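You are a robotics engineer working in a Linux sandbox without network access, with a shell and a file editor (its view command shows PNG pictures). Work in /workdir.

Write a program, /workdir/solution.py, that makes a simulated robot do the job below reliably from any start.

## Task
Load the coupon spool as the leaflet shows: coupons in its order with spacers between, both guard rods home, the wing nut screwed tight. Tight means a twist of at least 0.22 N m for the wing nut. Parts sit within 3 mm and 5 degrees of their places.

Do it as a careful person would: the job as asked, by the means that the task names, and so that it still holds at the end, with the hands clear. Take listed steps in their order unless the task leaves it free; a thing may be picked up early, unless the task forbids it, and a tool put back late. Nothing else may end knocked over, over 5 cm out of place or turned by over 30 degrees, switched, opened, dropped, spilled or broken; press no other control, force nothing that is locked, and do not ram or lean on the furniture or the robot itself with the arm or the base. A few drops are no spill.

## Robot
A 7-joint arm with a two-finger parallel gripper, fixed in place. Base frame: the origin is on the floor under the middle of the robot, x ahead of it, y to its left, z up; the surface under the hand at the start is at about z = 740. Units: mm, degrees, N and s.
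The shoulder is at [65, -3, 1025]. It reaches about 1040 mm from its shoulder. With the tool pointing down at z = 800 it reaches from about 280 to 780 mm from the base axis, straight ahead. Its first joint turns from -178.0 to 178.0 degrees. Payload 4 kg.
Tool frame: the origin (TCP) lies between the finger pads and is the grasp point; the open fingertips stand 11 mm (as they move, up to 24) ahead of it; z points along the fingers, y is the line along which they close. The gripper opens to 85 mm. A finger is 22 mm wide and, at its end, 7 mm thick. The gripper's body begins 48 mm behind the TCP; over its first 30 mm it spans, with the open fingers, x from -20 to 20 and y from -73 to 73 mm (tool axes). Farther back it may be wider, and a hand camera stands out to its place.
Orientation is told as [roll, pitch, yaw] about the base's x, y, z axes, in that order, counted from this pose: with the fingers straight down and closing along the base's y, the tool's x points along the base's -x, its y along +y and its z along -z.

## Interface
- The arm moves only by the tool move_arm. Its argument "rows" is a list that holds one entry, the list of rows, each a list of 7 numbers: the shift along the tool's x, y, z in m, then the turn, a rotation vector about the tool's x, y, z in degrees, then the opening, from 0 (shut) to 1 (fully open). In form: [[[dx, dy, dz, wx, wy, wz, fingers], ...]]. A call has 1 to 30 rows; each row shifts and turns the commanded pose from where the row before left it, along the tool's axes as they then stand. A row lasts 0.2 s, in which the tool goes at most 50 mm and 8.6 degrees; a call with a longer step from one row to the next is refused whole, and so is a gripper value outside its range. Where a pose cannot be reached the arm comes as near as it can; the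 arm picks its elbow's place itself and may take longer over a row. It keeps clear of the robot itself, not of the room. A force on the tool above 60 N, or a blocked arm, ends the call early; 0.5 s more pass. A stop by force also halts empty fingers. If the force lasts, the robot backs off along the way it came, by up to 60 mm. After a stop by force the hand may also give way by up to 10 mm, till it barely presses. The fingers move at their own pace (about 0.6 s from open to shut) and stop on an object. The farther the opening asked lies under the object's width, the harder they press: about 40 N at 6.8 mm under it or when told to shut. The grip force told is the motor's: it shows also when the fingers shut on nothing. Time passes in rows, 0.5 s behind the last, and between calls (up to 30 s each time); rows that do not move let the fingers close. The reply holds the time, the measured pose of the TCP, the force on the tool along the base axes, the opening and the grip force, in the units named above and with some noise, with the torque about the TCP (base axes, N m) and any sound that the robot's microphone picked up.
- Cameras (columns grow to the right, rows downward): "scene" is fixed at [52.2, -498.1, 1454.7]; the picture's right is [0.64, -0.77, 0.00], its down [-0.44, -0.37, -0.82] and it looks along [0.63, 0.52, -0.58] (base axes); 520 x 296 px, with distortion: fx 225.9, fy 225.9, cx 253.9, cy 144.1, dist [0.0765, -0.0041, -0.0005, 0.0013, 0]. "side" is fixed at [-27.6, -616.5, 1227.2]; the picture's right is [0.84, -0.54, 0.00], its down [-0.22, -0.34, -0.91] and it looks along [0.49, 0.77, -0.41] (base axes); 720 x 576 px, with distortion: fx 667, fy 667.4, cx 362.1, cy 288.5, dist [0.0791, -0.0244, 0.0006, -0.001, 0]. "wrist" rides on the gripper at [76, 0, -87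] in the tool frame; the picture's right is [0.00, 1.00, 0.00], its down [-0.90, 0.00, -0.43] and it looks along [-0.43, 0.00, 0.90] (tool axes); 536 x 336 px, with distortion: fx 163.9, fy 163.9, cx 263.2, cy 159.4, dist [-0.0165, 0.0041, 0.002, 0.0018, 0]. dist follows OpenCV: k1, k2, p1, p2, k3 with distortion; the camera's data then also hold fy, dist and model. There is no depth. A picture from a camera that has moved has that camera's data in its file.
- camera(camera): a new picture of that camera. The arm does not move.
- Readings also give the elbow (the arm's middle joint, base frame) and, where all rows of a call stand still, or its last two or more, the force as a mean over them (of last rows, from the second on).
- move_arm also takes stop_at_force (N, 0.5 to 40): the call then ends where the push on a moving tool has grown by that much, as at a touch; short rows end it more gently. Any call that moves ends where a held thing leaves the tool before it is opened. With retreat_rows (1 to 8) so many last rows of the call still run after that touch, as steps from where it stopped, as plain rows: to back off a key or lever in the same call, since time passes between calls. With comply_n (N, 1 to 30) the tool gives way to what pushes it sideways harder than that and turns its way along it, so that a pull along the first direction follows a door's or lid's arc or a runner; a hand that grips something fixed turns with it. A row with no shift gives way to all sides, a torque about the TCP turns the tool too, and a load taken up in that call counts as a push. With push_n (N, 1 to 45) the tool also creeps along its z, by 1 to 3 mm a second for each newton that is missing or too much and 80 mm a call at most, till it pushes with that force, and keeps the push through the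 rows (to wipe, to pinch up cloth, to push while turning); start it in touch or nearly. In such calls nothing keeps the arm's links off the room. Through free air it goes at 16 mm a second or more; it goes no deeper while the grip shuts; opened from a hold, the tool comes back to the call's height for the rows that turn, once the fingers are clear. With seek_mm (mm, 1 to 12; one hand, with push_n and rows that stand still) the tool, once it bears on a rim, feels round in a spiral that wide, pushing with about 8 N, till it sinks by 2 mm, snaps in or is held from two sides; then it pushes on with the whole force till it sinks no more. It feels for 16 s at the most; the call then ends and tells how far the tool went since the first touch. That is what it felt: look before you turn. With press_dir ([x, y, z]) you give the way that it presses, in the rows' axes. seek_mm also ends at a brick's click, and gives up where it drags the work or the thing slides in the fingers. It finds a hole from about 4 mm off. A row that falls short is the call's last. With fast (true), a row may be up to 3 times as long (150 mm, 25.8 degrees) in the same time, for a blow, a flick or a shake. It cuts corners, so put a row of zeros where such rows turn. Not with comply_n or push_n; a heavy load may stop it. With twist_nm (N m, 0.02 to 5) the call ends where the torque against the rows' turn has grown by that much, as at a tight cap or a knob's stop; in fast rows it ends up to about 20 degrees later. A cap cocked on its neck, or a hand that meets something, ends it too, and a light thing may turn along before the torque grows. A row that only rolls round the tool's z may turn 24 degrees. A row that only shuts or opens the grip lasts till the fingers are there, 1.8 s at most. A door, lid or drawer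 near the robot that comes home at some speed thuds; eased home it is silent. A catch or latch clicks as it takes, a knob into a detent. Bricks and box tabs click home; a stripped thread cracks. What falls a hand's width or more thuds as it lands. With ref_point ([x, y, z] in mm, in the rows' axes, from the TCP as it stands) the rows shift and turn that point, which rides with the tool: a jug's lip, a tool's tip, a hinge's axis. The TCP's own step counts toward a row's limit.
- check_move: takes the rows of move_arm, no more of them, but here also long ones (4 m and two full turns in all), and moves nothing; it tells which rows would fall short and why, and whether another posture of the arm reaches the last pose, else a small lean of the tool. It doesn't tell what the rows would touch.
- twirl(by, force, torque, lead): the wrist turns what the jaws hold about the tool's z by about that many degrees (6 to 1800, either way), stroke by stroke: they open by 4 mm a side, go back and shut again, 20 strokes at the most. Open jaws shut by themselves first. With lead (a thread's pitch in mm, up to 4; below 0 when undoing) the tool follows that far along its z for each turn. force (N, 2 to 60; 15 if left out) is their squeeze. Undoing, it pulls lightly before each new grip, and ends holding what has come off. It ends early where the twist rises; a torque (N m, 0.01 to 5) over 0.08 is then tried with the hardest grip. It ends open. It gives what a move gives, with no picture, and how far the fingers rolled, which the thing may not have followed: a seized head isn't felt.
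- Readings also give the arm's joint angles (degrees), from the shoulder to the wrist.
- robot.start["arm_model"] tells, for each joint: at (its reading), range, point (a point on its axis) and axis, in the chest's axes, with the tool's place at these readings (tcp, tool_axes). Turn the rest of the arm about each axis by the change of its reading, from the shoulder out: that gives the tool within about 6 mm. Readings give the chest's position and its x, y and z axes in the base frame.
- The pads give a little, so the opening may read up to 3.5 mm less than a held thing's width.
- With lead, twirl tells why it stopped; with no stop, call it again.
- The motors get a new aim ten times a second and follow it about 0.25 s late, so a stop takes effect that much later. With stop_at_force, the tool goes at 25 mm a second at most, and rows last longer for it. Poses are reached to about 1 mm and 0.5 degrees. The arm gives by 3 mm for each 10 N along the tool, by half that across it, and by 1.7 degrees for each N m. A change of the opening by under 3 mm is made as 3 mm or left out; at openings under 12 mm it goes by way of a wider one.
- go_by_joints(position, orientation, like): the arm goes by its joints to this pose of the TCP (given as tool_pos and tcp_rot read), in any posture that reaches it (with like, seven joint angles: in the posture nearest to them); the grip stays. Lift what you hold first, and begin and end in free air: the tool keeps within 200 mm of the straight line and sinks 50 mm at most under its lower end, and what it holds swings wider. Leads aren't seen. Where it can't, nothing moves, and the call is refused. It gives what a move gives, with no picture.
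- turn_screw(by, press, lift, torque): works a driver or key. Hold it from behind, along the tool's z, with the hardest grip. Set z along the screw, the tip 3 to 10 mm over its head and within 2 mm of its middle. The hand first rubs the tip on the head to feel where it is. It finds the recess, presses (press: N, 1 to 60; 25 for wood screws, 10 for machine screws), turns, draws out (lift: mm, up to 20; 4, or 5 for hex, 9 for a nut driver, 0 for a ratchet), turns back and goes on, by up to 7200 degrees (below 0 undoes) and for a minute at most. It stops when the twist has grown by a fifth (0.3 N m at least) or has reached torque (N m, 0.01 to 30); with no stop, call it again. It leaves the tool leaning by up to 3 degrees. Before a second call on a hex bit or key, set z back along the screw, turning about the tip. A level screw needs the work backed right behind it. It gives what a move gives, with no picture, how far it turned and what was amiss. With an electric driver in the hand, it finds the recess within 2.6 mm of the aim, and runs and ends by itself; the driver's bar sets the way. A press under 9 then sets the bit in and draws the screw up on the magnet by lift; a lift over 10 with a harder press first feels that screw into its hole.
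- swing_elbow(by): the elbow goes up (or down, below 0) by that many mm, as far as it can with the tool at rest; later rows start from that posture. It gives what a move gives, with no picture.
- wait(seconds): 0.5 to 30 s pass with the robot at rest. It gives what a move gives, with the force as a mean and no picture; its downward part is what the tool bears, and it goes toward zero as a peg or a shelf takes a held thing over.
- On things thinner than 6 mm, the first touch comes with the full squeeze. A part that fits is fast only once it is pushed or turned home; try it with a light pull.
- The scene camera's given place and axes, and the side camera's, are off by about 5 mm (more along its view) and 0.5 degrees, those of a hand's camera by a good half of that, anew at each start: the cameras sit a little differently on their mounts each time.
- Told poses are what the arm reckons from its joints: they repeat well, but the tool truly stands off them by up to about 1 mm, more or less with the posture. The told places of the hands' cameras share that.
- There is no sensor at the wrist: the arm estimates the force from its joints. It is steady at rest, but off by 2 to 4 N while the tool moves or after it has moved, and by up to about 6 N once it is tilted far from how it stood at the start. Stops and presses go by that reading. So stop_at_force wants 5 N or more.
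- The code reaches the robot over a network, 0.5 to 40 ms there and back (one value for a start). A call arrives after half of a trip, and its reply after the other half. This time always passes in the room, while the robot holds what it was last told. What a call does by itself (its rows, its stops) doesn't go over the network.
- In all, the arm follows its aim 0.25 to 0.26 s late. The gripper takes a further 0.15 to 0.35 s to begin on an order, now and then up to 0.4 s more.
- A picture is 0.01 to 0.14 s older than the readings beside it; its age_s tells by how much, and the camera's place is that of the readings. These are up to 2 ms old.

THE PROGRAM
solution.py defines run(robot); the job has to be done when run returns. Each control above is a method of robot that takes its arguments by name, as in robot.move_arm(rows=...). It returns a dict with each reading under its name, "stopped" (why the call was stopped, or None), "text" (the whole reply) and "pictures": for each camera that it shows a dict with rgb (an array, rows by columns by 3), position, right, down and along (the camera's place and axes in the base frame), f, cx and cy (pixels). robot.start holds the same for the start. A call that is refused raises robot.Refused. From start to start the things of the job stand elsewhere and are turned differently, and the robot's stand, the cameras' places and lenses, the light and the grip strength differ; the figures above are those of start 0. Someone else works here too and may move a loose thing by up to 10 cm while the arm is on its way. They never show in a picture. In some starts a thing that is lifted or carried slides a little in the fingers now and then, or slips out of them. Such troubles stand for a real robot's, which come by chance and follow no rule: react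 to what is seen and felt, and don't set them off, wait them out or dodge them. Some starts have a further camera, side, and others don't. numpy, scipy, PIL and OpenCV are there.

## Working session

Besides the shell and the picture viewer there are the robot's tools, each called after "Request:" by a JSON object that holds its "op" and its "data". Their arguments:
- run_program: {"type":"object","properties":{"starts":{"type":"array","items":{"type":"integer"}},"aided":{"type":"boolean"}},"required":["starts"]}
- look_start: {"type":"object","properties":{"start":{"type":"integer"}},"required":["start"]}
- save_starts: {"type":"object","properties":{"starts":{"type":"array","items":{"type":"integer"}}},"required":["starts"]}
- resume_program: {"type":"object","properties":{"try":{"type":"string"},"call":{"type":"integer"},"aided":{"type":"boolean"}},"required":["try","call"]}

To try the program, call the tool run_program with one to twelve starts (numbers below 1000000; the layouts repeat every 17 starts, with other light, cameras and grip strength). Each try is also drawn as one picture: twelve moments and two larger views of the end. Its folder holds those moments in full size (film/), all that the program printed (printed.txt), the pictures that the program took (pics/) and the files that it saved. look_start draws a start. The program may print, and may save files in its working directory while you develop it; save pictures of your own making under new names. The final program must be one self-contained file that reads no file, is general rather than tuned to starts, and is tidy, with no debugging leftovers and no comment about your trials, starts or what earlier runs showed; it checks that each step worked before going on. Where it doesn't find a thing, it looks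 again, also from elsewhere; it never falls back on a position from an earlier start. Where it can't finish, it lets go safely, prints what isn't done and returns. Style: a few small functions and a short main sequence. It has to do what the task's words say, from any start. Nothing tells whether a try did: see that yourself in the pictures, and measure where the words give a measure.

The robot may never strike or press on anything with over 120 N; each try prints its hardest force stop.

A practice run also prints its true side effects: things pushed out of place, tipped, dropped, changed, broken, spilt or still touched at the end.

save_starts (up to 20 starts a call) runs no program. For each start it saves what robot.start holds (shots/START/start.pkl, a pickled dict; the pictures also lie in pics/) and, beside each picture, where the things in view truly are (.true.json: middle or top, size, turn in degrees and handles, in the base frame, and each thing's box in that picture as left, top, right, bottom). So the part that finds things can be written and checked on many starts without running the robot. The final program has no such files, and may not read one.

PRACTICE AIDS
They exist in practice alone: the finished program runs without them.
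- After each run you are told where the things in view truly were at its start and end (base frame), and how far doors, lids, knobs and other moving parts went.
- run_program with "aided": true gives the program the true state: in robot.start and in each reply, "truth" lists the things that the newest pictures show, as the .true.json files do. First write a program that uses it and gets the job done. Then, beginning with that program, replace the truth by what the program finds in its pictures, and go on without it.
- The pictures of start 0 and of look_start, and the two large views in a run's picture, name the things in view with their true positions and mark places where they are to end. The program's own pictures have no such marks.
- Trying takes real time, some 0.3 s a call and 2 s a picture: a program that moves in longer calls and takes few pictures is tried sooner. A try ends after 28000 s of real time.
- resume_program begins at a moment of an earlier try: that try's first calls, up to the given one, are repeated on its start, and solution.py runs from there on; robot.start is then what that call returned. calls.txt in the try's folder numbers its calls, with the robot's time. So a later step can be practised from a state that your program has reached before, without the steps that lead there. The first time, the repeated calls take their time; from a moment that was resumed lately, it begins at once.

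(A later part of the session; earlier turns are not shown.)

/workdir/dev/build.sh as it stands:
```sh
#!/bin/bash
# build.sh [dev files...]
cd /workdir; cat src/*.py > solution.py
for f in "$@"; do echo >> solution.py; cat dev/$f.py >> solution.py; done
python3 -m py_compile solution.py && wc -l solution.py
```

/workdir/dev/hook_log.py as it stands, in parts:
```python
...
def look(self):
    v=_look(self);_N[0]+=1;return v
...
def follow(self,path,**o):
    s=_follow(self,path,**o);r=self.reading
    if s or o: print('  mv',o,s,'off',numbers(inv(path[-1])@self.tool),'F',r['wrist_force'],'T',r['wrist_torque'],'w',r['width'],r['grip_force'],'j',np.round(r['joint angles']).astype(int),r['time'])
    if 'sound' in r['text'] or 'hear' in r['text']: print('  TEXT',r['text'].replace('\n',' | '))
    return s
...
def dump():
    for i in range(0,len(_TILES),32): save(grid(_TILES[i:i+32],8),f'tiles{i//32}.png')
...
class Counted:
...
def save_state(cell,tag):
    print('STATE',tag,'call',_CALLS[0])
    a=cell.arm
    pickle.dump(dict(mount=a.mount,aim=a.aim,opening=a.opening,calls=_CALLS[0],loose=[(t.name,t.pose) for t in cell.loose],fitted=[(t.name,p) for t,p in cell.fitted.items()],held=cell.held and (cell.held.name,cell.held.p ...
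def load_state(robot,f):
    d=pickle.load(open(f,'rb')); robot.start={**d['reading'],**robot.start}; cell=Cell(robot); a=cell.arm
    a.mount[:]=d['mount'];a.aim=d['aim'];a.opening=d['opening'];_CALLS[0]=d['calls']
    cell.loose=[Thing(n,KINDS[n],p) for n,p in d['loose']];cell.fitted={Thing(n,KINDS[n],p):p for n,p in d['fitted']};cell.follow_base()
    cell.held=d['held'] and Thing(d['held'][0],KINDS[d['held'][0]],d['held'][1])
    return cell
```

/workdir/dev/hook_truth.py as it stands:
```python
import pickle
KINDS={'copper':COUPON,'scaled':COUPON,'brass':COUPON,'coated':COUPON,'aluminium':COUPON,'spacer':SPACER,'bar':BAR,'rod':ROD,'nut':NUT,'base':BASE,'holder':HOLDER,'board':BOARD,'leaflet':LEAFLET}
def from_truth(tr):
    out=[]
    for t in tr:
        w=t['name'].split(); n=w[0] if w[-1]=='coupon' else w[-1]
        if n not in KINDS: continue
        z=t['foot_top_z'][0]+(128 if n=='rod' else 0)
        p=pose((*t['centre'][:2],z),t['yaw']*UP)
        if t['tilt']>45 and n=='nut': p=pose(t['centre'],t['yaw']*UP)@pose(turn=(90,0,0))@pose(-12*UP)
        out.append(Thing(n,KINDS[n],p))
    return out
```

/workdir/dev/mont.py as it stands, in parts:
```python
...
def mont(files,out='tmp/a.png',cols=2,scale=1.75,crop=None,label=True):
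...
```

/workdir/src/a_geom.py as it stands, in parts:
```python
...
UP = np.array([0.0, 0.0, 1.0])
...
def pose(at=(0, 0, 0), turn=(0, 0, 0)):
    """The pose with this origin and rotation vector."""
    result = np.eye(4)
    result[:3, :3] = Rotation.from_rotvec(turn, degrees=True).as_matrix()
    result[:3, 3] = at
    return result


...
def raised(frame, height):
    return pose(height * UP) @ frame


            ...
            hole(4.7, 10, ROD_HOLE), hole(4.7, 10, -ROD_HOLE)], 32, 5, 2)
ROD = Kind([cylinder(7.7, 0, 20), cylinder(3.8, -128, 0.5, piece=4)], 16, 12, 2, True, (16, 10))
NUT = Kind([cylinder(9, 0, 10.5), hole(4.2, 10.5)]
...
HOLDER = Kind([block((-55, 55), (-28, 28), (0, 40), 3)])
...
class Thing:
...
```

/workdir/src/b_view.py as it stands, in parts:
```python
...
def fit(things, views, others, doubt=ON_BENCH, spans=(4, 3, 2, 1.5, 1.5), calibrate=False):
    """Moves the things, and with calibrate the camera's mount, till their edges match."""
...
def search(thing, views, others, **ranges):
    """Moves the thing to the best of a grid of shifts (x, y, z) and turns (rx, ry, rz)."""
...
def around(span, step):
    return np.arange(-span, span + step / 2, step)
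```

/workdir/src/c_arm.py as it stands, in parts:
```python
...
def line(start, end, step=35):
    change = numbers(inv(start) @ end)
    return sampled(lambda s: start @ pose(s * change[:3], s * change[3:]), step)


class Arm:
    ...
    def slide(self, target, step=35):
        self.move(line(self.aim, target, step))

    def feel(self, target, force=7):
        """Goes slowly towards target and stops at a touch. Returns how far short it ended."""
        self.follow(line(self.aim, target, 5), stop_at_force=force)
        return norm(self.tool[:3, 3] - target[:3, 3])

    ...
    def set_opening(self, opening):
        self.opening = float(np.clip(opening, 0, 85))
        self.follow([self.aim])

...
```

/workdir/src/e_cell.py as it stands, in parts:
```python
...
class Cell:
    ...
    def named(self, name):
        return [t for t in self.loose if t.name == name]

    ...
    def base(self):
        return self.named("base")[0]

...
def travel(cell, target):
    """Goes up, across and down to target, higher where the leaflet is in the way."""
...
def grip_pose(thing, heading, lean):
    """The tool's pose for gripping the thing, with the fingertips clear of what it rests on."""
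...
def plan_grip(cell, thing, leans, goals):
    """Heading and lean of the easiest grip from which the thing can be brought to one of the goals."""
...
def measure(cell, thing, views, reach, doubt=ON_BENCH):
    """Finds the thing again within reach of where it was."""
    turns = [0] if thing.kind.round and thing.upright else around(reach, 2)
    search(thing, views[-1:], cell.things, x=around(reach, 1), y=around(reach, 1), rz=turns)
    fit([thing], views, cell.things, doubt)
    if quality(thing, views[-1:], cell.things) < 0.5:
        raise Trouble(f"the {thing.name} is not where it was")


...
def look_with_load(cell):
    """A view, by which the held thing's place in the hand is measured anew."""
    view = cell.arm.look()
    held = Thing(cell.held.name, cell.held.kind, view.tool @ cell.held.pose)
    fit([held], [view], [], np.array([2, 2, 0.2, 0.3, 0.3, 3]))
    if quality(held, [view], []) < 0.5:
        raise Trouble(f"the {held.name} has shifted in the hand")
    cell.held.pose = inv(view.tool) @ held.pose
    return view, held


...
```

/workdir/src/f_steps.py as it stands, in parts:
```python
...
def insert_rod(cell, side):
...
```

Request:
{"op": "run_program", "data": {"starts": [0], "aided": true}}

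```text
start 0: the program ran to its end; ended at 288 s after 195 calls; force stops 0; side effects: none; picture: runs/008_start0/film.png
truly, at the start (base frame, mm): spool base middle [475.0, 111.0, 817.0], turned -95.0 degrees; copper disc coupon middle [442.0, 294.0, 764.0], turned 98.0 degrees; spool spacer middle [302.0, 62.0, 747.0], turned 104.0 degrees; scaled disc coupon middle [554.0, 397.0, 764.0], turned 98.0 degrees; spool spacer middle [364.0, 30.0, 747.0], turned 80.0 degrees; brass disc coupon middle [388.0, 373.0, 764.0], turned 98.0 degrees; spool spacer middle [283.0, -127.0, 747.0], turned 113.0 degrees; coated disc coupon middle [525.0, 305.0, 764.0], turned 98.0 degrees; spool spacer middle [288.0, -57.0, 747.0], turned 94.0 degrees; aluminium disc coupon middle [471.0, 385.0, 764.0], turned 98.0 degrees; spool spacer middle [424.0, -128.0, 747.0], turned -120.0 degrees; top bar middle [572.0, 23.0, 745.0], turned -94.0 degrees; guard rod middle [499.0, -121.0, 818.0], turned 80.0 degrees; guard rod middle [489.0, -180.0, 818.0], turned 80.0 degrees; wing nut middle [425.0, -26.0, 752.0], turned -6.0 degrees; coupon peg board middle [477.0, 342.0, 754.0], turned -82.0 degrees
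truly, at the end (base frame, mm): spool base middle [475.0, 111.0, 817.0], turned -95.0 degrees; copper disc coupon middle [475.0, 111.0, 773.0], turned 76.0 degrees; spool spacer middle [475.0, 110.0, 802.0], turned -27.0 degrees; scaled disc coupon middle [474.0, 111.0, 792.0], turned 69.0 degrees; spool spacer middle [475.0, 111.0, 783.0], turned 85.0 degrees; brass disc coupon middle [475.0, 111.0, 811.0], turned 53.0 degrees; spool spacer middle [474.0, 111.0, 859.0], turned -111.0 degrees; coated disc coupon middle [474.0, 111.0, 830.0], turned 70.0 degrees; spool spacer middle [475.0, 111.0, 840.0], turned -125.0 degrees; aluminium disc coupon middle [475.0, 111.0, 849.0], turned 72.0 degrees; spool spacer middle [475.0, 110.0, 821.0], turned 119.0 degrees; top bar middle [475.0, 110.0, 871.0], turned -95.0 degrees; guard rod middle [499.0, -122.0, 818.0], turned 79.0 degrees; guard rod middle [489.0, -180.0, 818.0], turned 80.0 degrees; wing nut middle [425.0, -26.0, 752.0], turned -6.0 degrees; rod holder middle [493.0, -149.0, 760.0], turned -100.0 degrees
7  0.14 58.51]
  mv {'stop_at_force': 7} None off [ 0.1  -0.89  0.28 -0.09  0.1  -0.1 ] F [0.3, -0.1, 1.2] T [0.08, 0.04, 0.01] w 39.3 0.0 j [  2  34  30 141 -37  14 -67] 237.2
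  q pic48 spacer 0.50 [ 441.46  105.43  915.86    0.17   -0.27 -110.4 ] in tool [ 0.1   0.85 27.34]
  q pic48 base 0.88 [474.98 111.17 739.14   0.     0.   -95.52] in tool [  8.26  -0.11 207.13]
  q pic49 spacer 0.82 [ 475.5   111.41  907.38    0.1    -0.27 -110.46] in tool [ 0.61  0.15 27.49]
  q pic49 base 0.95 [474.75 111.1  739.12   0.     0.   -95.52] in tool [-24.49  -0.37 193.86]
  mv {'stop_at_force': 14} stopped in row 13: the force on the tool changed by as much as was asked; the commanded pose now lies on the row's line, as far along as the tool got off [ 1.83  0.76 -5.79  0.01  0.34 -0.04] F [0.5, 0.0, 2.0] T [0.16, 0.05, -0.1] w 23.1 39.1 j [ 38  24  29 114 -18  38  12] 252.2
STEP bar
  q pic51 bar 0.97 [571.89  22.88 739.95   0.     0.   -93.95] in tool [ -0.44  -0.76 114.76]
  q pic52 bar 0.93 [571.97  22.83 739.77   0.     0.   -93.97] in tool [ 0.24 -1.4  57.26]
  mv {'stop_at_force': 7} None off [-0.44  1.36  0.69 -0.1   0.1   0.03] F [-0.4, -0.1, 0.9] T [0.07, -0.02, -0.12] w 48.3 0.1 j [  9  47  10  92 -12  41  93] 263.1
  q pic53 bar 0.89 [472.57  75.43 915.13   0.08  -0.2  -95.54] in tool [-0.01  0.2  25.01]
  q pic53 base 0.99 [474.3  110.61 739.11   0.     0.   -95.91] in tool [ 34.79  -2.4  201.09]
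  q pic54 bar 0.86 [474.27 111.1  907.72  -0.16  -0.41 -95.44] in tool [ 0.17  0.18 25.33]
  q pic54 base 0.65 [475.51 109.94 739.11   0.     0.   -95.  ] in tool [ -1.2    0.77 193.94]
  mv {'stop_at_force': 14} None off [ 0.18 -0.1  -1.9   0.05  0.03 -0.03] F [-1.0, -0.7, 4.8] T [0.1, 0.12, -0.04] w 32.1 39.4 j [ 22  27  12 104  -7  50  77] 274.4
STATE rod1 call 187
  q pic56 rod 0.75 [ 501.4  -121.46  872.      0.     -0.     78.57] in tool [  2.22   1.04 115.69]
  q pic57 rod 0.67 [ 501.62 -121.62  871.99    0.     -0.     77.13] in tool [ 0.08  0.55 57.55]
  mv {'stop_at_force': 7} None off [-0.59 -0.33  1.09  0.2   0.2   0.1 ] F [1.0, -0.5, 0.7] T [0.18, 0.17, 0.0] w 32.4 0.1 j [  8  32  35  98 -22  57  25] 285.3
  mv {} stopped in row 5: the held thing left the tool; the commanded pose is now the measured one off [-0.57 -0.3   0.51 -0.2   0.09 -0.03] F [-0.2, 0.3, -1.1] T [-0.05, 0.0, -0.06] w 1.2 0.0 j [  9  28  37  94 -18  63  22] 288.5
TROUBLE the arm was stopped: stopped in row 5: the held thing left the tool; the commanded pose is now the measured one
```

View /workdir/runs/008_start0/tiles1.png

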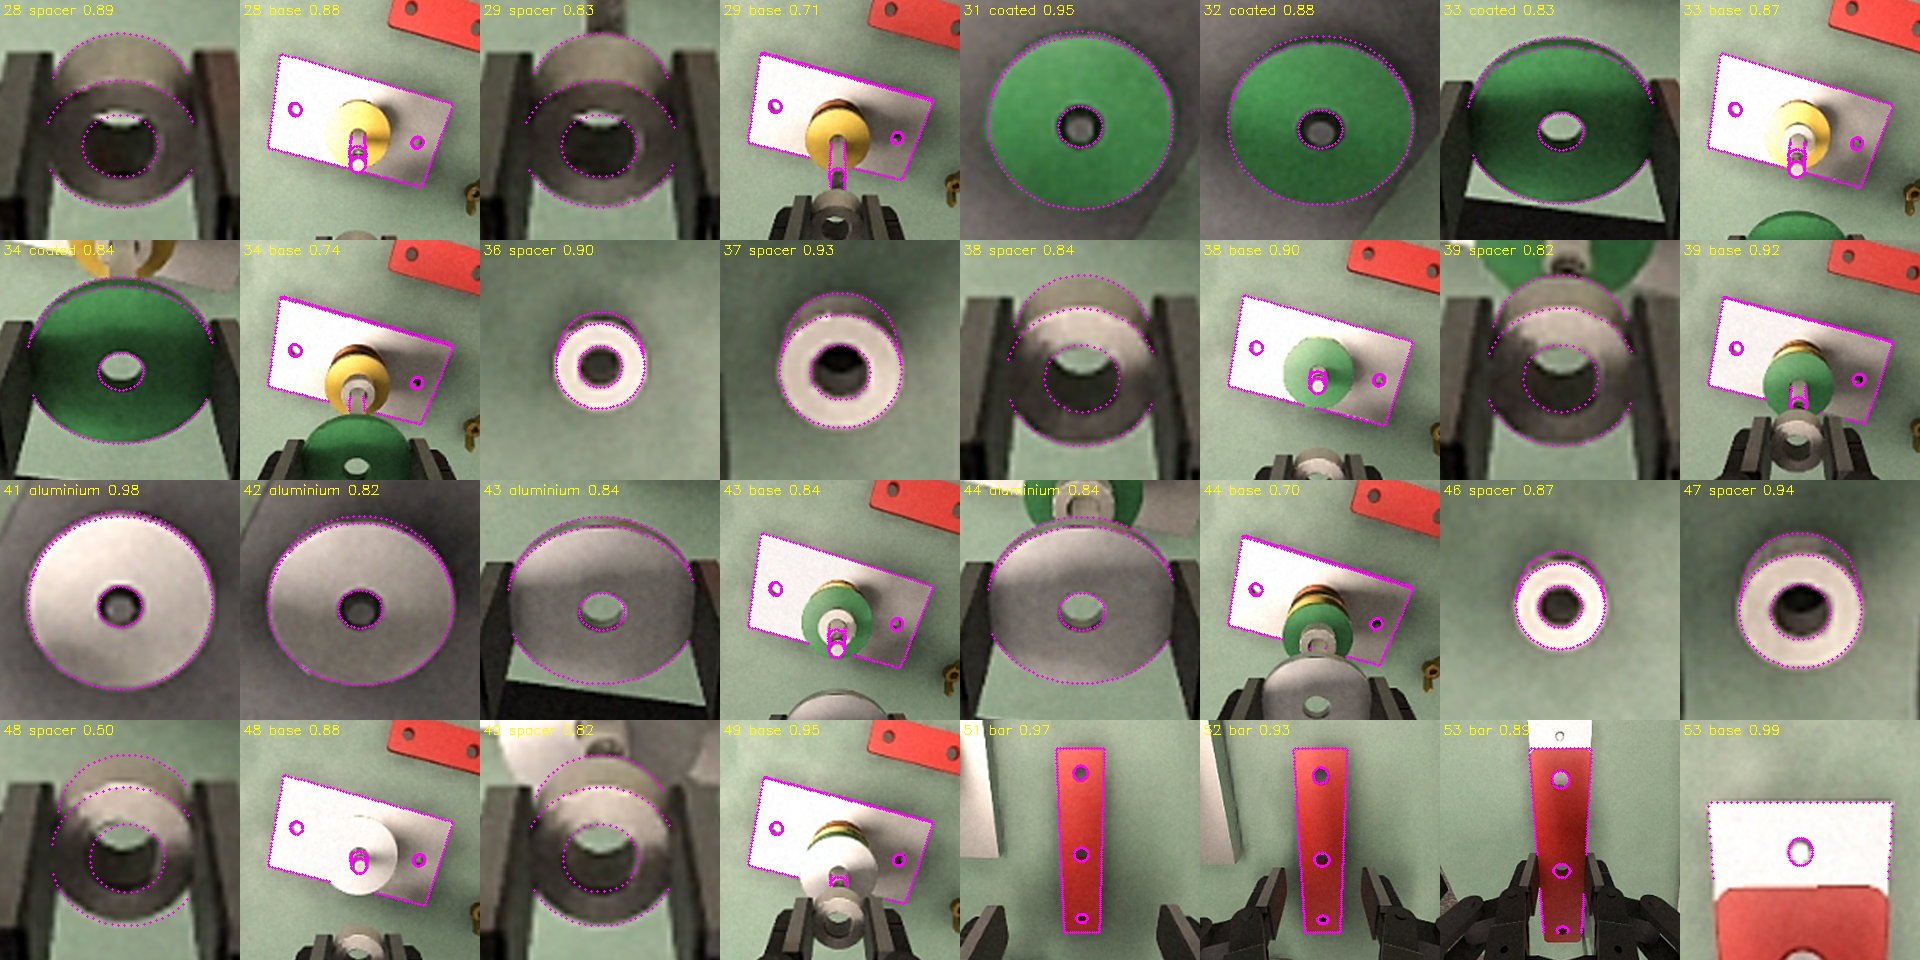

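```bash
cd /workdir && grep -E "mv|TEXT" runs/008_start0/printed.txt | grep -E "14|TEXT" | sed 's/: the force on the tool changed.*tool got//' | cut -c1-200; tail -9 runs/008_start0/calls.txt
```

```text
  mv {'stop_at_force': 14} None off [ 0.    0.    0.51 -0.15  0.07  0.24] F [0.8, -1.4, 0.1] T [0.22, -0.01, -0.06] w 48.0 39.2 j [ 40  34  37 107 -27  48  19] 22.9
  mv {'stop_at_force': 14} None off [-0.1   0.03 -0.63 -0.12  0.14 -0.15] F [0.4, -0.6, 0.2] T [0.12, 0.07, -0.01] w 24.0 39.3 j [ 41  34  38 107 -28  48  20] 45.9
  mv {'stop_at_force': 14} None off [ 0.7   0.26 -0.12 -0.23 -0.03  0.13] F [0.8, 0.2, -0.4] T [0.14, -0.04, -0.02] w 48.0 39.4 j [ 41  35  38 106 -27  50  20] 70.5
  mv {'stop_at_force': 7} None off [-0.16  0.3  -0.26  0.01 -0.1  -0.1 ] F [0.2, 0.0, 0.5] T [0.13, 0.06, -0.11] w 39.3 0.1 j [  7  31   3 140 -36  15 150] 81.8
  mv {'stop_at_force': 14} None off [ 0.16 -0.06 -1.09 -0.06 -0.01  0.14] F [2.4, -2.1, 1.0] T [-0.01, 0.12, -0.05] w 24.0 38.9 j [ 33  27  24 116 -19  32  12] 97.5
  mv {'stop_at_force': 7} None off [-0.46 -0.61 -0.59  0.1   0.    0.2 ] F [0.6, -1.2, 0.2] T [0.32, 0.11, -0.03] w 64.5 0.0 j [ 55  44  10  96 -11  41  14] 107.8
  mv {'stop_at_force': 14} None off [ 0.42 -0.08  0.84 -0.03  0.33 -0.09] F [1.3, -0.1, -0.1] T [0.07, 0.08, 0.04] w 50.1 32.9 j [ 33  32  25 108 -18  45  11] 120.8
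  mv {'stop_at_force': 14} None off [ 0.04 -0.19 -0.62 -0.15  0.17 -0.05] F [1.0, 0.4, -0.1] T [-0.18, 0.11, 0.01] w 24.0 39.7 j [ 24  30  13 107 -10  44   4] 149.2
  mv {'stop_at_force': 14} None off [-0.02  0.01 -0.03 -0.17  0.04 -0.  ] F [0.7, -1.0, 1.3] T [0.06, 0.13, -0.16] w 48.0 39.0 j [ 24  31  13 106 -10  44   4] 172.4
  mv {'stop_at_force': 7} None off [ 0.45  0.85 -0.18 -0.11 -0.    0.1 ] F [0.6, -0.6, 0.7] T [0.18, 0.05, -0.1] w 39.3 0.1 j [ 13  32  25 142 -27  14 -96] 184.8
  mv {'stop_at_force': 14} None off [ 0.41 -0.06 -2.76  0.11  0.2  -0.32] F [1.7, -0.1, 6.3] T [0.1, 0.09, -0.09] w 24.0 39.3 j [ 31  26  21 115 -16  33   9] 200.7
  mv {'stop_at_force': 14} None off [ 0.92  0.25 -2.95  0.16 -0.12 -0.12] F [-1.2, -1.2, 7.4] T [0.13, 0.02, 0.02] w 48.0 38.7 j [ 29  30  21 106 -14  47  10] 224.4
  mv {'stop_at_force': 7} None off [ 0.1  -0.89  0.28 -0.09  0.1  -0.1 ] F [0.3, -0.1, 1.2] T [0.08, 0.04, 0.01] w 39.3 0.0 j [  2  34  30 141 -37  14 -67] 237.2
  mv {'stop_at_force': 14} stopped in row 13 off [ 1.83  0.76 -5.79  0.01  0.34 -0.04] F [0.5, 0.0, 2.0] T [0.16, 0.05, -0.1] w 23.1 39.1 j [ 38  24  29 114 -18  38  12] 252.2
  mv {'stop_at_force': 14} None off [ 0.18 -0.1  -1.9   0.05  0.03 -0.03] F [-1.0, -0.7, 4.8] T [0.1, 0.12, -0.04] w 32.1 39.4 j [ 22  27  12 104  -7  50  77] 274.4
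187 277.2 s camera
188 281.2 s move_arm
189 281.2 s camera
190 282.4 s move_arm
191 282.4 s camera
192 283.4 s move_arm
193 285.3 s move_arm
194 287.2 s move_arm
195 288.5 s move_arm
```

View /workdir/runs/008_start0/tiles2.png

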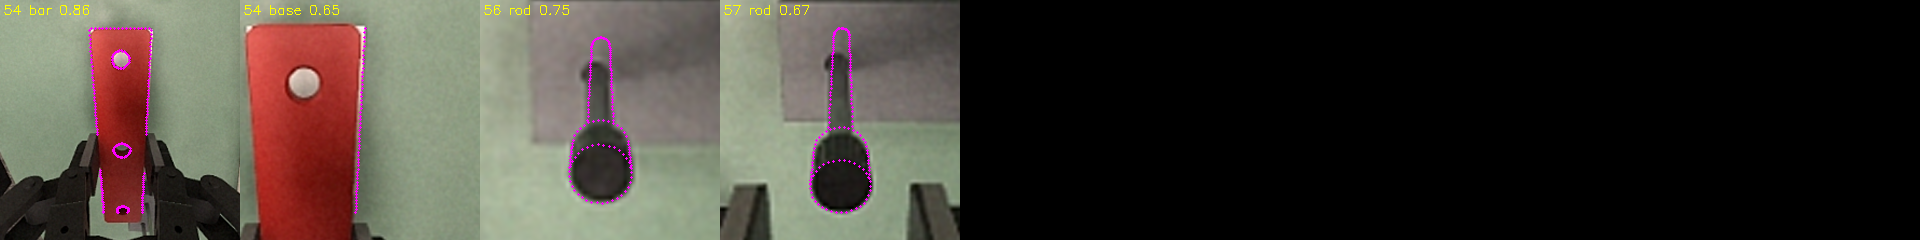

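View /workdir/runs/008_start0/film.png

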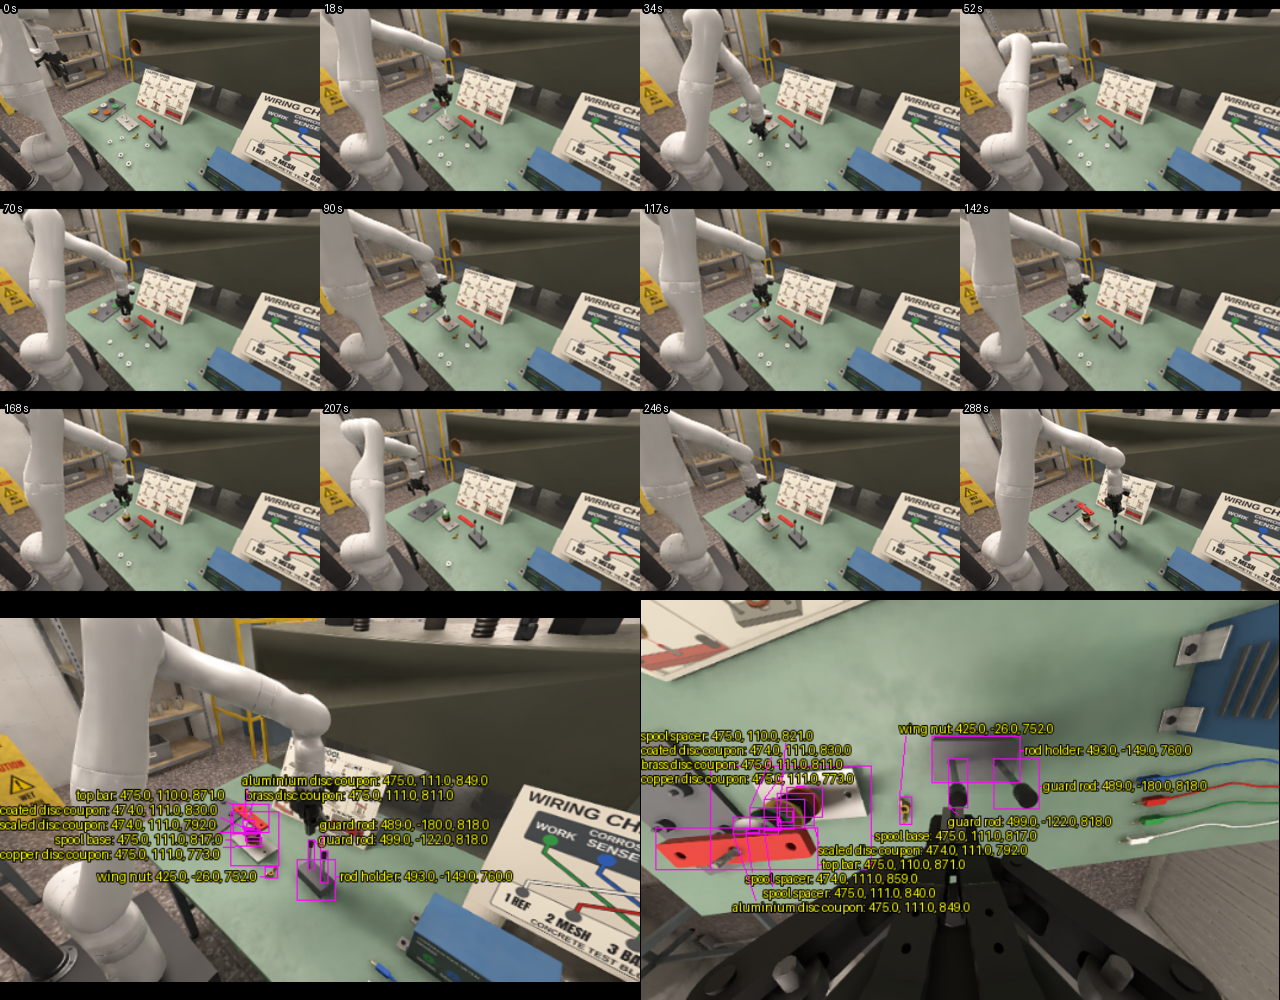

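```bash
cd /workdir && cat > dev/main2.py <<'E'
def brief(arm,t=''):
    r=arm.reading; print(t,r['tool_pos'],'F',r['wrist_force'],'T',r['wrist_torque'],'w',r['width'],r['grip_force'],r['time'],r['stopped'])
def run(robot):
    cell=load_state(Counted(robot),'/workdir/runs/008_start0/state_rod1.pkl'); arm=cell.arm
    try:
        rod=min(cell.named('rod'),key=lambda t:norm(t.at-cell.base.at))
        h,l=plan_grip(cell,rod,(0,),[pose((475,111,1000))])
        arm.opening=56
        travel(cell,raised(grip_pose(rod,h,l),32)); v=arm.look(); measure(cell,rod,[v],5)
        arm.opening=32; g=grip_pose(rod,h,l); arm.slide(raised(g,28)); arm.feel(g); arm.look()
        arm.set_opening(8); brief(arm,'grip'); arm.look()
        for i in range(6):
            arm.follow(line(arm.aim,raised(arm.aim,8),8)); brief(arm,'lift'); arm.look()
    except Trouble as e: print('TROUBLE',e)
    finally: dump()
E
dev/build.sh hook_truth hook_log main2
```

```text
755 solution.py
```

Request:
{"op": "resume_program", "data": {"try": "runs/008_start0", "call": 187, "aided": true}}

```text
start 0: the program ran to its end; ended at 294 s after 19 calls; force stops 0; side effects: none; picture: runs/009_start0/film.png
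truly, at the start (base frame, mm): spool base middle [475.0, 111.0, 817.0], turned -95.0 degrees; copper disc coupon middle [442.0, 294.0, 764.0], turned 98.0 degrees; spool spacer middle [302.0, 62.0, 747.0], turned 104.0 degrees; scaled disc coupon middle [554.0, 397.0, 764.0], turned 98.0 degrees; spool spacer middle [364.0, 30.0, 747.0], turned 80.0 degrees; brass disc coupon middle [388.0, 373.0, 764.0], turned 98.0 degrees; spool spacer middle [283.0, -127.0, 747.0], turned 113.0 degrees; coated disc coupon middle [525.0, 305.0, 764.0], turned 98.0 degrees; spool spacer middle [288.0, -57.0, 747.0], turned 94.0 degrees; aluminium disc coupon middle [471.0, 385.0, 764.0], turned 98.0 degrees; spool spacer middle [424.0, -128.0, 747.0], turned -120.0 degrees; top bar middle [572.0, 23.0, 745.0], turned -94.0 degrees; guard rod middle [499.0, -121.0, 818.0], turned 80.0 degrees; guard rod middle [489.0, -180.0, 818.0], turned 80.0 degrees; wing nut middle [425.0, -26.0, 752.0], turned -6.0 degrees; coupon peg board middle [477.0, 342.0, 754.0], turned -82.0 degrees
truly, at the end (base frame, mm): spool base middle [475.0, 111.0, 817.0], turned -95.0 degrees; copper disc coupon middle [475.0, 111.0, 773.0], turned 76.0 degrees; spool spacer middle [475.0, 110.0, 802.0], turned -27.0 degrees; scaled disc coupon middle [474.0, 111.0, 792.0], turned 69.0 degrees; spool spacer middle [475.0, 111.0, 783.0], turned 85.0 degrees; brass disc coupon middle [475.0, 111.0, 811.0], turned 53.0 degrees; spool spacer middle [474.0, 111.0, 859.0], turned -111.0 degrees; coated disc coupon middle [474.0, 111.0, 830.0], turned 70.0 degrees; spool spacer middle [475.0, 111.0, 840.0], turned -125.0 degrees; aluminium disc coupon middle [475.0, 111.0, 849.0], turned 72.0 degrees; spool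 spacer middle [475.0, 110.0, 821.0], turned 119.0 degrees; top bar middle [475.0, 110.0, 871.0], turned -95.0 degrees; guard rod middle [500.0, -118.0, 818.0], turned 79.0 degrees; guard rod middle [489.0, -180.0, 818.0], turned 80.0 degrees; wing nut middle [425.0, -26.0, 752.0], turned -6.0 degrees; rod holder middle [493.0, -149.0, 760.0], turned -100.0 degrees
  q pic1 rod 0.69 [ 501.76 -121.89  872.      0.     -0.     78.76] in tool [ 2.98  0.59 57.15]
  mv {'stop_at_force': 7} None off [-0.27 -0.05  0.5   0.1   0.2   0.3 ] F [-0.3, -0.1, 0.9] T [0.06, -0.08, -0.08] w 32.4 0.0 j [  8  32  36  98 -22  57  26] 284.1
grip [501.5, -121.8, 897.8] F [0.3, 0.4, 1.4] T [0.06, 0.0, -0.06] w 15.9 39.7 286.0 None
lift [501.3, -121.7, 905.6] F [-0.6, -0.3, -2.7] T [0.18, -0.1, -0.01] w 15.9 40.0 287.2 None
  mv {} stopped in row 3: the held thing left the tool; the commanded pose is now the measured one off [ 0.45  0.38 -2.09  0.06  0.21 -0.18] F [0.3, 0.0, -0.4] T [-0.01, 0.02, -0.06] w 8.1 0.1 j [  9  30  37  97 -21  60  25] 289.0
lift [502.0, -122.3, 916.1] F [0.3, 0.0, -0.4] T [-0.01, 0.02, -0.06] w 8.1 0.1 289.0 stopped in row 3: the held thing left the tool; the commanded pose is now the measured one
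lift [501.6, -122.2, 924.0] F [0.1, -0.8, -2.2] T [0.15, 0.14, -0.07] w 8.1 0.0 290.2 None
lift [501.9, -122.9, 931.9] F [0.1, -0.4, -2.2] T [0.13, 0.03, 0.01] w 8.1 0.1 291.3 None
lift [502.2, -122.4, 939.7] F [1.0, -1.3, -1.5] T [0.13, 0.19, -0.09] w 8.1 0.0 292.5 None
lift [502.0, -123.0, 948.2] F [0.0, -0.3, -3.3] T [0.11, 0.15, -0.05] w 8.1 0.1 293.6 None
```

```bash
cd /workdir && ls runs/009_start0/pics | grep png | tr '\n' ' '; python3 - <<'E'
import sys,glob; sys.path.insert(0,'dev'); from mont import mont
fs=sorted(glob.glob('runs/009_start0/pics/*_wrist.png'))[-9:-3]
mont(fs,cols=6,scale=3,crop=(213,90,313,260))
E
```

```text
221_wrist.png 223_wrist.png 226_wrist.png 228_wrist.png 230_wrist.png 233_wrist.png 235_wrist.png 237_wrist.png 239_wrist.png 241_wrist.png 
```

View /workdir/tmp/a.png

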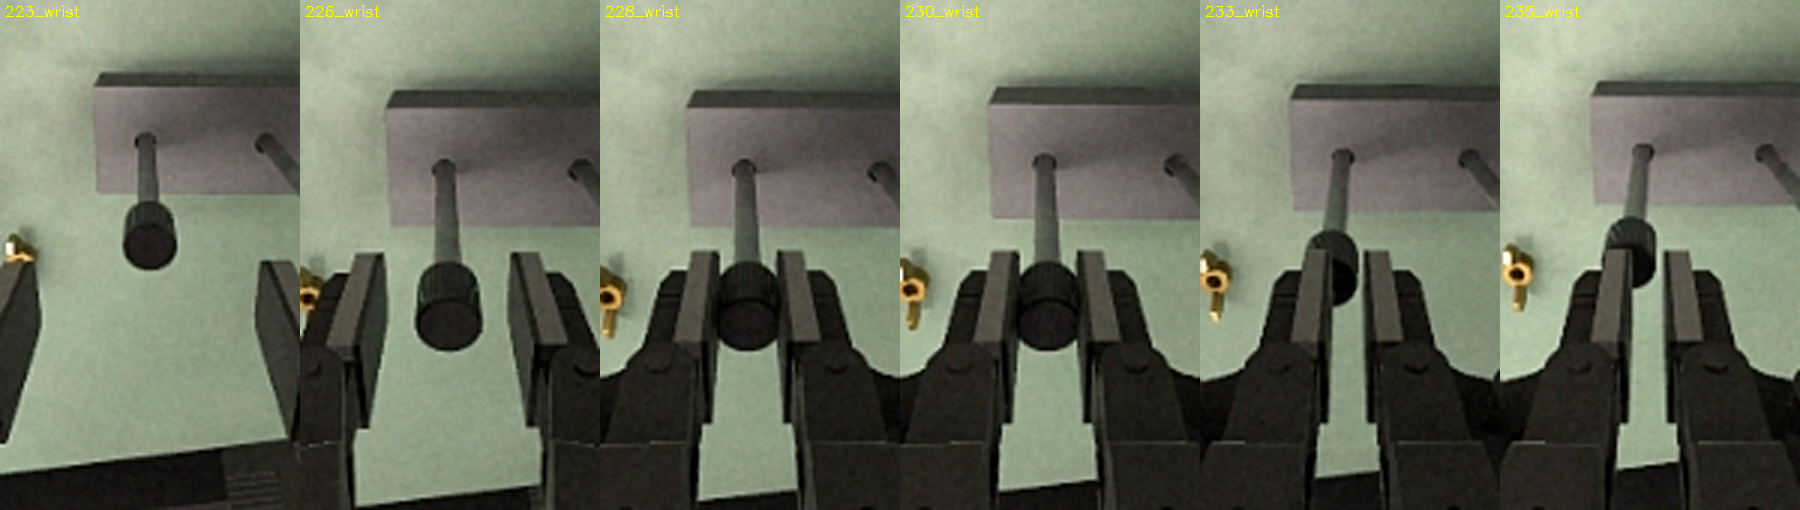

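```bash
cd /workdir && sed -i 's/ROD = Kind(\[cylinder(7.7, 0, 20), cylinder(3.8, -128, 0.5, piece=4)\], 16, 12, 2,/ROD = Kind([cylinder(8, 0, 16), cylinder(3.9, -132, 0.5, piece=4)], 16, 9, 2,/' src/a_geom.py && sed -i 's/128/132/g' src/f_steps.py dev/hook_truth.py && python3 - <<'E'
s=open('src/e_cell.py').read()
s=s.replace('''    fit([held], [view], [], np.array''','''    search(held, [view], [], x=around(2, 0.5), y=around(2, 0.5))
    fit([held], [view], [], np.array''')
s=s.replace("np.array([2, 2, 0.2, 0.3, 0.3, 3]))","np.array([2, 2, 0.2, 0.3, 0.3, 3] if held.kind is not ROD else [1, 1, 0.2, 3, 3, 1]), (2, 1.5, 1.5, 1.5))")
s=s.replace("fit([thing], views, cell.things, doubt)","fit([thing], views, cell.things, doubt + (thing.kind is ROD) * np.array([0, 0, 0, 1, 1, 0]))")
open('src/e_cell.py','w').write(s)
E
cat > dev/main2.py <<'E'
def brief(arm,t=''):
    r=arm.reading; print(t,r['tool_pos'],'F',r['wrist_force'],'T',r['wrist_torque'],'w',r['width'],r['grip_force'],r['time'],r['stopped'])
def run(robot):
    cell=load_state(Counted(robot),'/workdir/runs/008_start0/state_rod1.pkl'); arm=cell.arm
    for t in cell.named('rod'): t.pose=raised(t.pose,4)
    cell.loose.append(Thing('holder',HOLDER,pose((493,-149,740),-100*UP)))
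    try:
        for side in (1,-1):
            for k in range(3):
                keep=list(cell.loose)
                try: insert_rod(cell,side); break
                except Trouble as e:
                    print('TROUBLE',e)
                    if 'left the tool' in str(e): cell.loose=keep; cell.held=None
        save_state(cell,'nut')
    finally: dump()
E
dev/build.sh hook_truth hook_log main2
```

```text
757 solution.py
```

Request:
{"op": "resume_program", "data": {"try": "runs/008_start0", "call": 187, "aided": true}}

```text
start 0: the program ran to its end; ended at 338 s after 50 calls; force stops 0; side effects: none; picture: runs/010_start0/film.png
truly, at the start (base frame, mm): spool base middle [475.0, 111.0, 817.0], turned -95.0 degrees; copper disc coupon middle [442.0, 294.0, 764.0], turned 98.0 degrees; spool spacer middle [302.0, 62.0, 747.0], turned 104.0 degrees; scaled disc coupon middle [554.0, 397.0, 764.0], turned 98.0 degrees; spool spacer middle [364.0, 30.0, 747.0], turned 80.0 degrees; brass disc coupon middle [388.0, 373.0, 764.0], turned 98.0 degrees; spool spacer middle [283.0, -127.0, 747.0], turned 113.0 degrees; coated disc coupon middle [525.0, 305.0, 764.0], turned 98.0 degrees; spool spacer middle [288.0, -57.0, 747.0], turned 94.0 degrees; aluminium disc coupon middle [471.0, 385.0, 764.0], turned 98.0 degrees; spool spacer middle [424.0, -128.0, 747.0], turned -120.0 degrees; top bar middle [572.0, 23.0, 745.0], turned -94.0 degrees; guard rod middle [499.0, -121.0, 818.0], turned 80.0 degrees; guard rod middle [489.0, -180.0, 818.0], turned 80.0 degrees; wing nut middle [425.0, -26.0, 752.0], turned -6.0 degrees; coupon peg board middle [477.0, 342.0, 754.0], turned -82.0 degrees
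truly, at the end (base frame, mm): spool base middle [475.0, 111.0, 817.0], turned -95.0 degrees; copper disc coupon middle [475.0, 111.0, 773.0], turned 76.0 degrees; spool spacer middle [475.0, 110.0, 802.0], turned -27.0 degrees; scaled disc coupon middle [474.0, 111.0, 792.0], turned 69.0 degrees; spool spacer middle [475.0, 111.0, 783.0], turned 85.0 degrees; brass disc coupon middle [475.0, 111.0, 811.0], turned 53.0 degrees; spool spacer middle [474.0, 111.0, 859.0], turned -111.0 degrees; coated disc coupon middle [474.0, 111.0, 830.0], turned 70.0 degrees; spool spacer middle [475.0, 111.0, 840.0], turned -125.0 degrees; aluminium disc coupon middle [475.0, 111.0, 849.0], turned 72.0 degrees; spool spacer middle [475.0, 110.0, 821.0], turned 119.0 degrees; top bar middle [475.0, 111.0, 871.0], turned -96.0 degrees; guard rod middle [468.0, 51.0, 820.0], turned 97.0 degrees; guard rod middle [481.0, 170.0, 820.0], turned 130.0 degrees; wing nut middle [425.0, -26.0, 752.0], turned -6.0 degrees; coupon peg board middle [477.0, 342.0, 754.0], turned -82.0 degrees
0.42    0.61  100.01] in tool [-0.73  0.16 26.01]
  q pic3 base 0.97 [474.84 111.07 739.11   0.     0.   -95.35] in tool [ 40.39 -64.67 332.91]
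  q pic4 rod 0.81 [ 470.35   51.52 1037.56   -0.84   -0.73   99.52] in tool [-0.33  0.14 26.05]
  q pic4 base 0.93 [474.77 111.42 739.11   0.     0.   -95.49] in tool [  1.3  -63.61 323.73]
  q pic5 rod 0.78 [ 469.16   52.4  1037.63    0.4     0.29   99.52] in tool [-0.54  0.16 26.04]
  q pic5 bar 0.74 [475.8  110.9  864.12   0.     0.   -95.14] in tool [ 11.15 -58.83 199.12]
  q pic6 rod 0.92 [ 471.08   51.83 1017.43    0.42    0.45   99.59] in tool [-0.46  0.16 26.09]
  q pic6 bar 0.81 [475.32 110.71 864.12   0.     0.   -94.95] in tool [  7.86 -59.65 178.86]
  mv {'stop_at_force': 7} None off [-0.12 -0.14  0.21  0.25 -0.13 -0.01] F [0.5, -0.6, -0.6] T [0.1, 0.16, -0.03] w 15.9 39.4 j [31 16 31 98 -8 66 11] 299.3
  mv {'stop_at_force': 10} None off [ 0.08 -0.7   0.83 -0.24  0.07 -0.01] F [0.6, -0.9, -0.5] T [0.18, 0.02, -0.07] w 15.9 39.8 j [ 28  23  28 109 -13  48  14] 304.9
  q pic10 rod 0.86 [ 490.09 -180.7   876.      0.29   -0.37   80.04] in tool [  1.64   0.65 115.82]
  q pic11 rod 0.92 [ 490.28 -180.84  875.98    1.05   -0.13   79.34] in tool [ 0.57  0.05 58.2 ]
  mv {'stop_at_force': 7} None off [ 0.11 -0.34  0.58  0.    0.   -0.1 ] F [1.0, -1.0, 0.0] T [0.22, 0.05, -0.06] w 31.5 0.1 j [  2  33  38  96 -23  59  19] 315.1
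  q pic12 rod 0.81 [ 448.92  156.1  1045.22    1.14    1.49  129.35] in tool [-0.34  0.15 25.72]
  q pic12 base 0.96 [474.91 111.43 739.1    0.     0.   -95.41] in tool [  0.75  49.87 332.16]
  q pic13 rod 0.82 [ 481.71  172.26 1036.98    0.24   -0.05  129.67] in tool [ 0.19  0.22 25.8 ]
  q pic13 base 0.96 [474.52 111.2  739.09   0.     0.   -95.42] in tool [-43.87  51.   322.45]
  q pic14 rod 0.85 [ 481.    171.21 1037.96    0.75    0.43  129.68] in tool [ 0.22  0.36 25.84]
  q pic14 bar 0.82 [475.41 111.64 864.09   0.     0.   -96.47] in tool [-36.98  50.98 198.65]
  q pic15 rod 0.89 [ 482.22  171.12 1017.58   -0.21   -0.09  129.69] in tool [ 0.04  0.33 25.87]
  q pic15 bar 0.85 [475.44 111.42 864.09   0.     0.   -96.45] in tool [-39.12  49.7  178.19]
  mv {'stop_at_force': 7} None off [ 0.41  0.71  0.32 -0.06  0.07 -0.06] F [0.3, -0.1, 0.5] T [0.03, 0.07, -0.08] w 15.6 28.9 j [39 21 24 91 -9 68 12] 329.1
  mv {'stop_at_force': 10} None off [ 1.11  0.97 -1.05  0.04  0.17 -0.06] F [0.2, 0.5, 4.7] T [0.0, 0.16, -0.03] w 15.6 28.9 j [ 37  27  21 101 -12  51  14] 334.7
STATE nut call 237
```

View /workdir/runs/010_start0/tiles0.png

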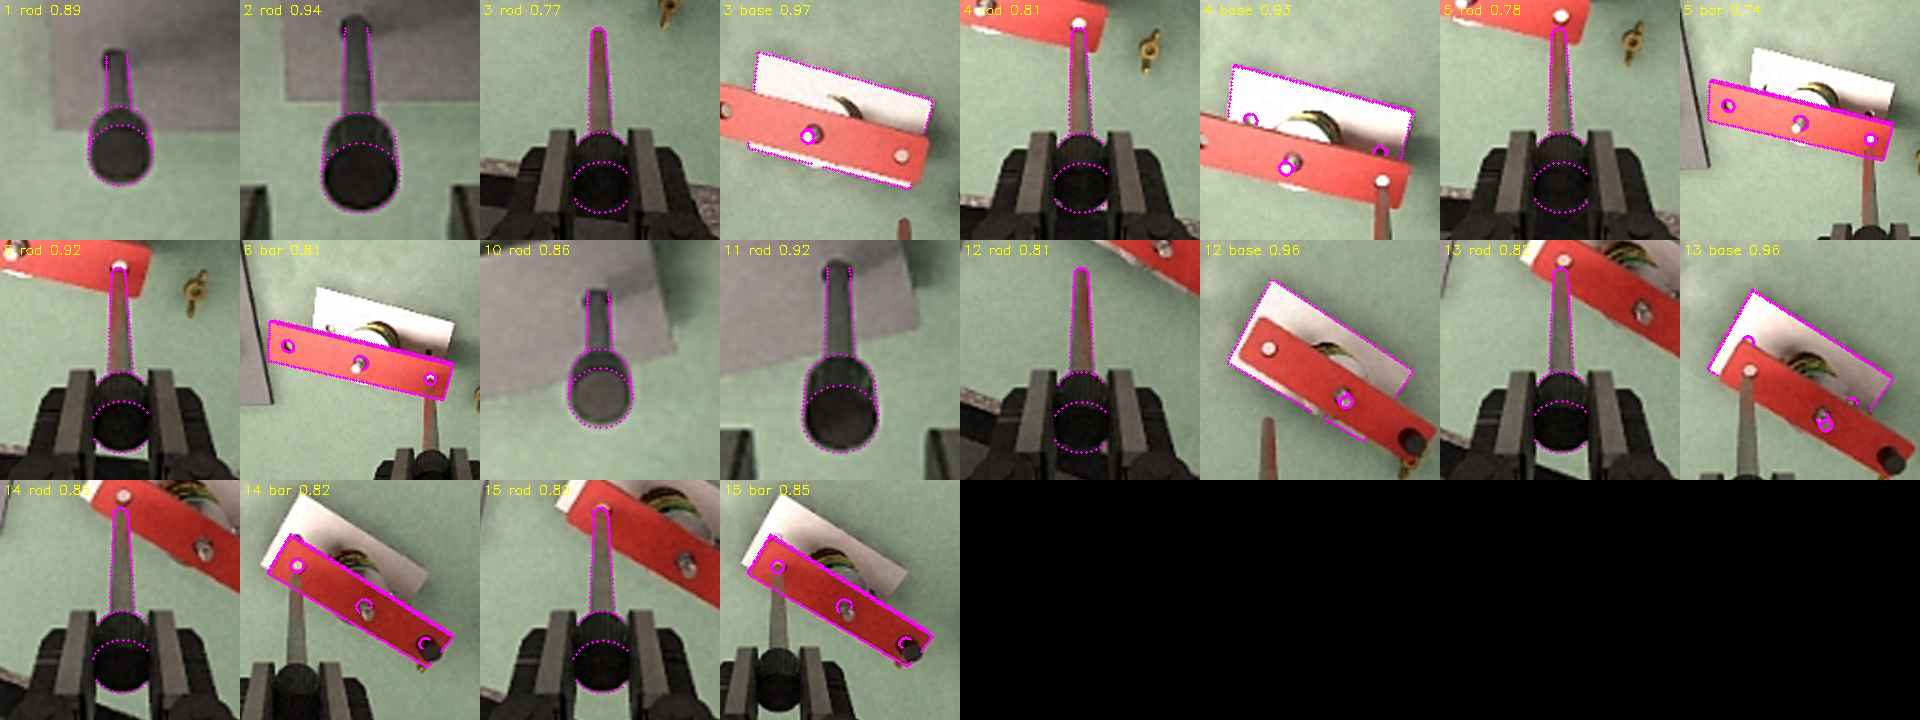

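```bash
cd /workdir && head -8 runs/010_start0/printed.txt | cut -c1-220; python3 - <<'E'
import sys,glob; sys.path.insert(0,'dev'); from mont import mont
fs=sorted(glob.glob('runs/010_start0/pics/*_wrist.png'))
print(len(fs))
mont(fs[-16:-9]+fs[-7:],cols=7,scale=4.2,crop=(231,95,295,200))
E
```

```text
  q pic1 rod 0.89 [ 501.49 -121.89  876.      1.08   -0.29   80.87] in tool [  2.43   0.11 115.48]
  q pic2 rod 0.94 [ 501.34 -121.86  875.98    1.9     0.32   80.42] in tool [-0.24  0.07 57.83]
  mv {'stop_at_force': 7} None off [ 0.06  0.05  0.29 -0.    0.3   0.1 ] F [0.7, -0.1, 0.8] T [0.22, 0.13, -0.05] w 32.4 0.0 j [  8  31  36  98 -21  57  25] 285.3
  q pic3 rod 0.77 [ 435.62   44.07 1045.79    0.42    0.61  100.01] in tool [-0.73  0.16 26.01]
  q pic3 base 0.97 [474.84 111.07 739.11   0.     0.   -95.35] in tool [ 40.39 -64.67 332.91]
  q pic4 rod 0.81 [ 470.35   51.52 1037.56   -0.84   -0.73   99.52] in tool [-0.33  0.14 26.05]
  q pic4 base 0.93 [474.77 111.42 739.11   0.     0.   -95.49] in tool [  1.3  -63.61 323.73]
  q pic5 rod 0.78 [ 469.16   52.4  1037.63    0.4     0.29   99.52] in tool [-0.54  0.16 26.04]
19
```

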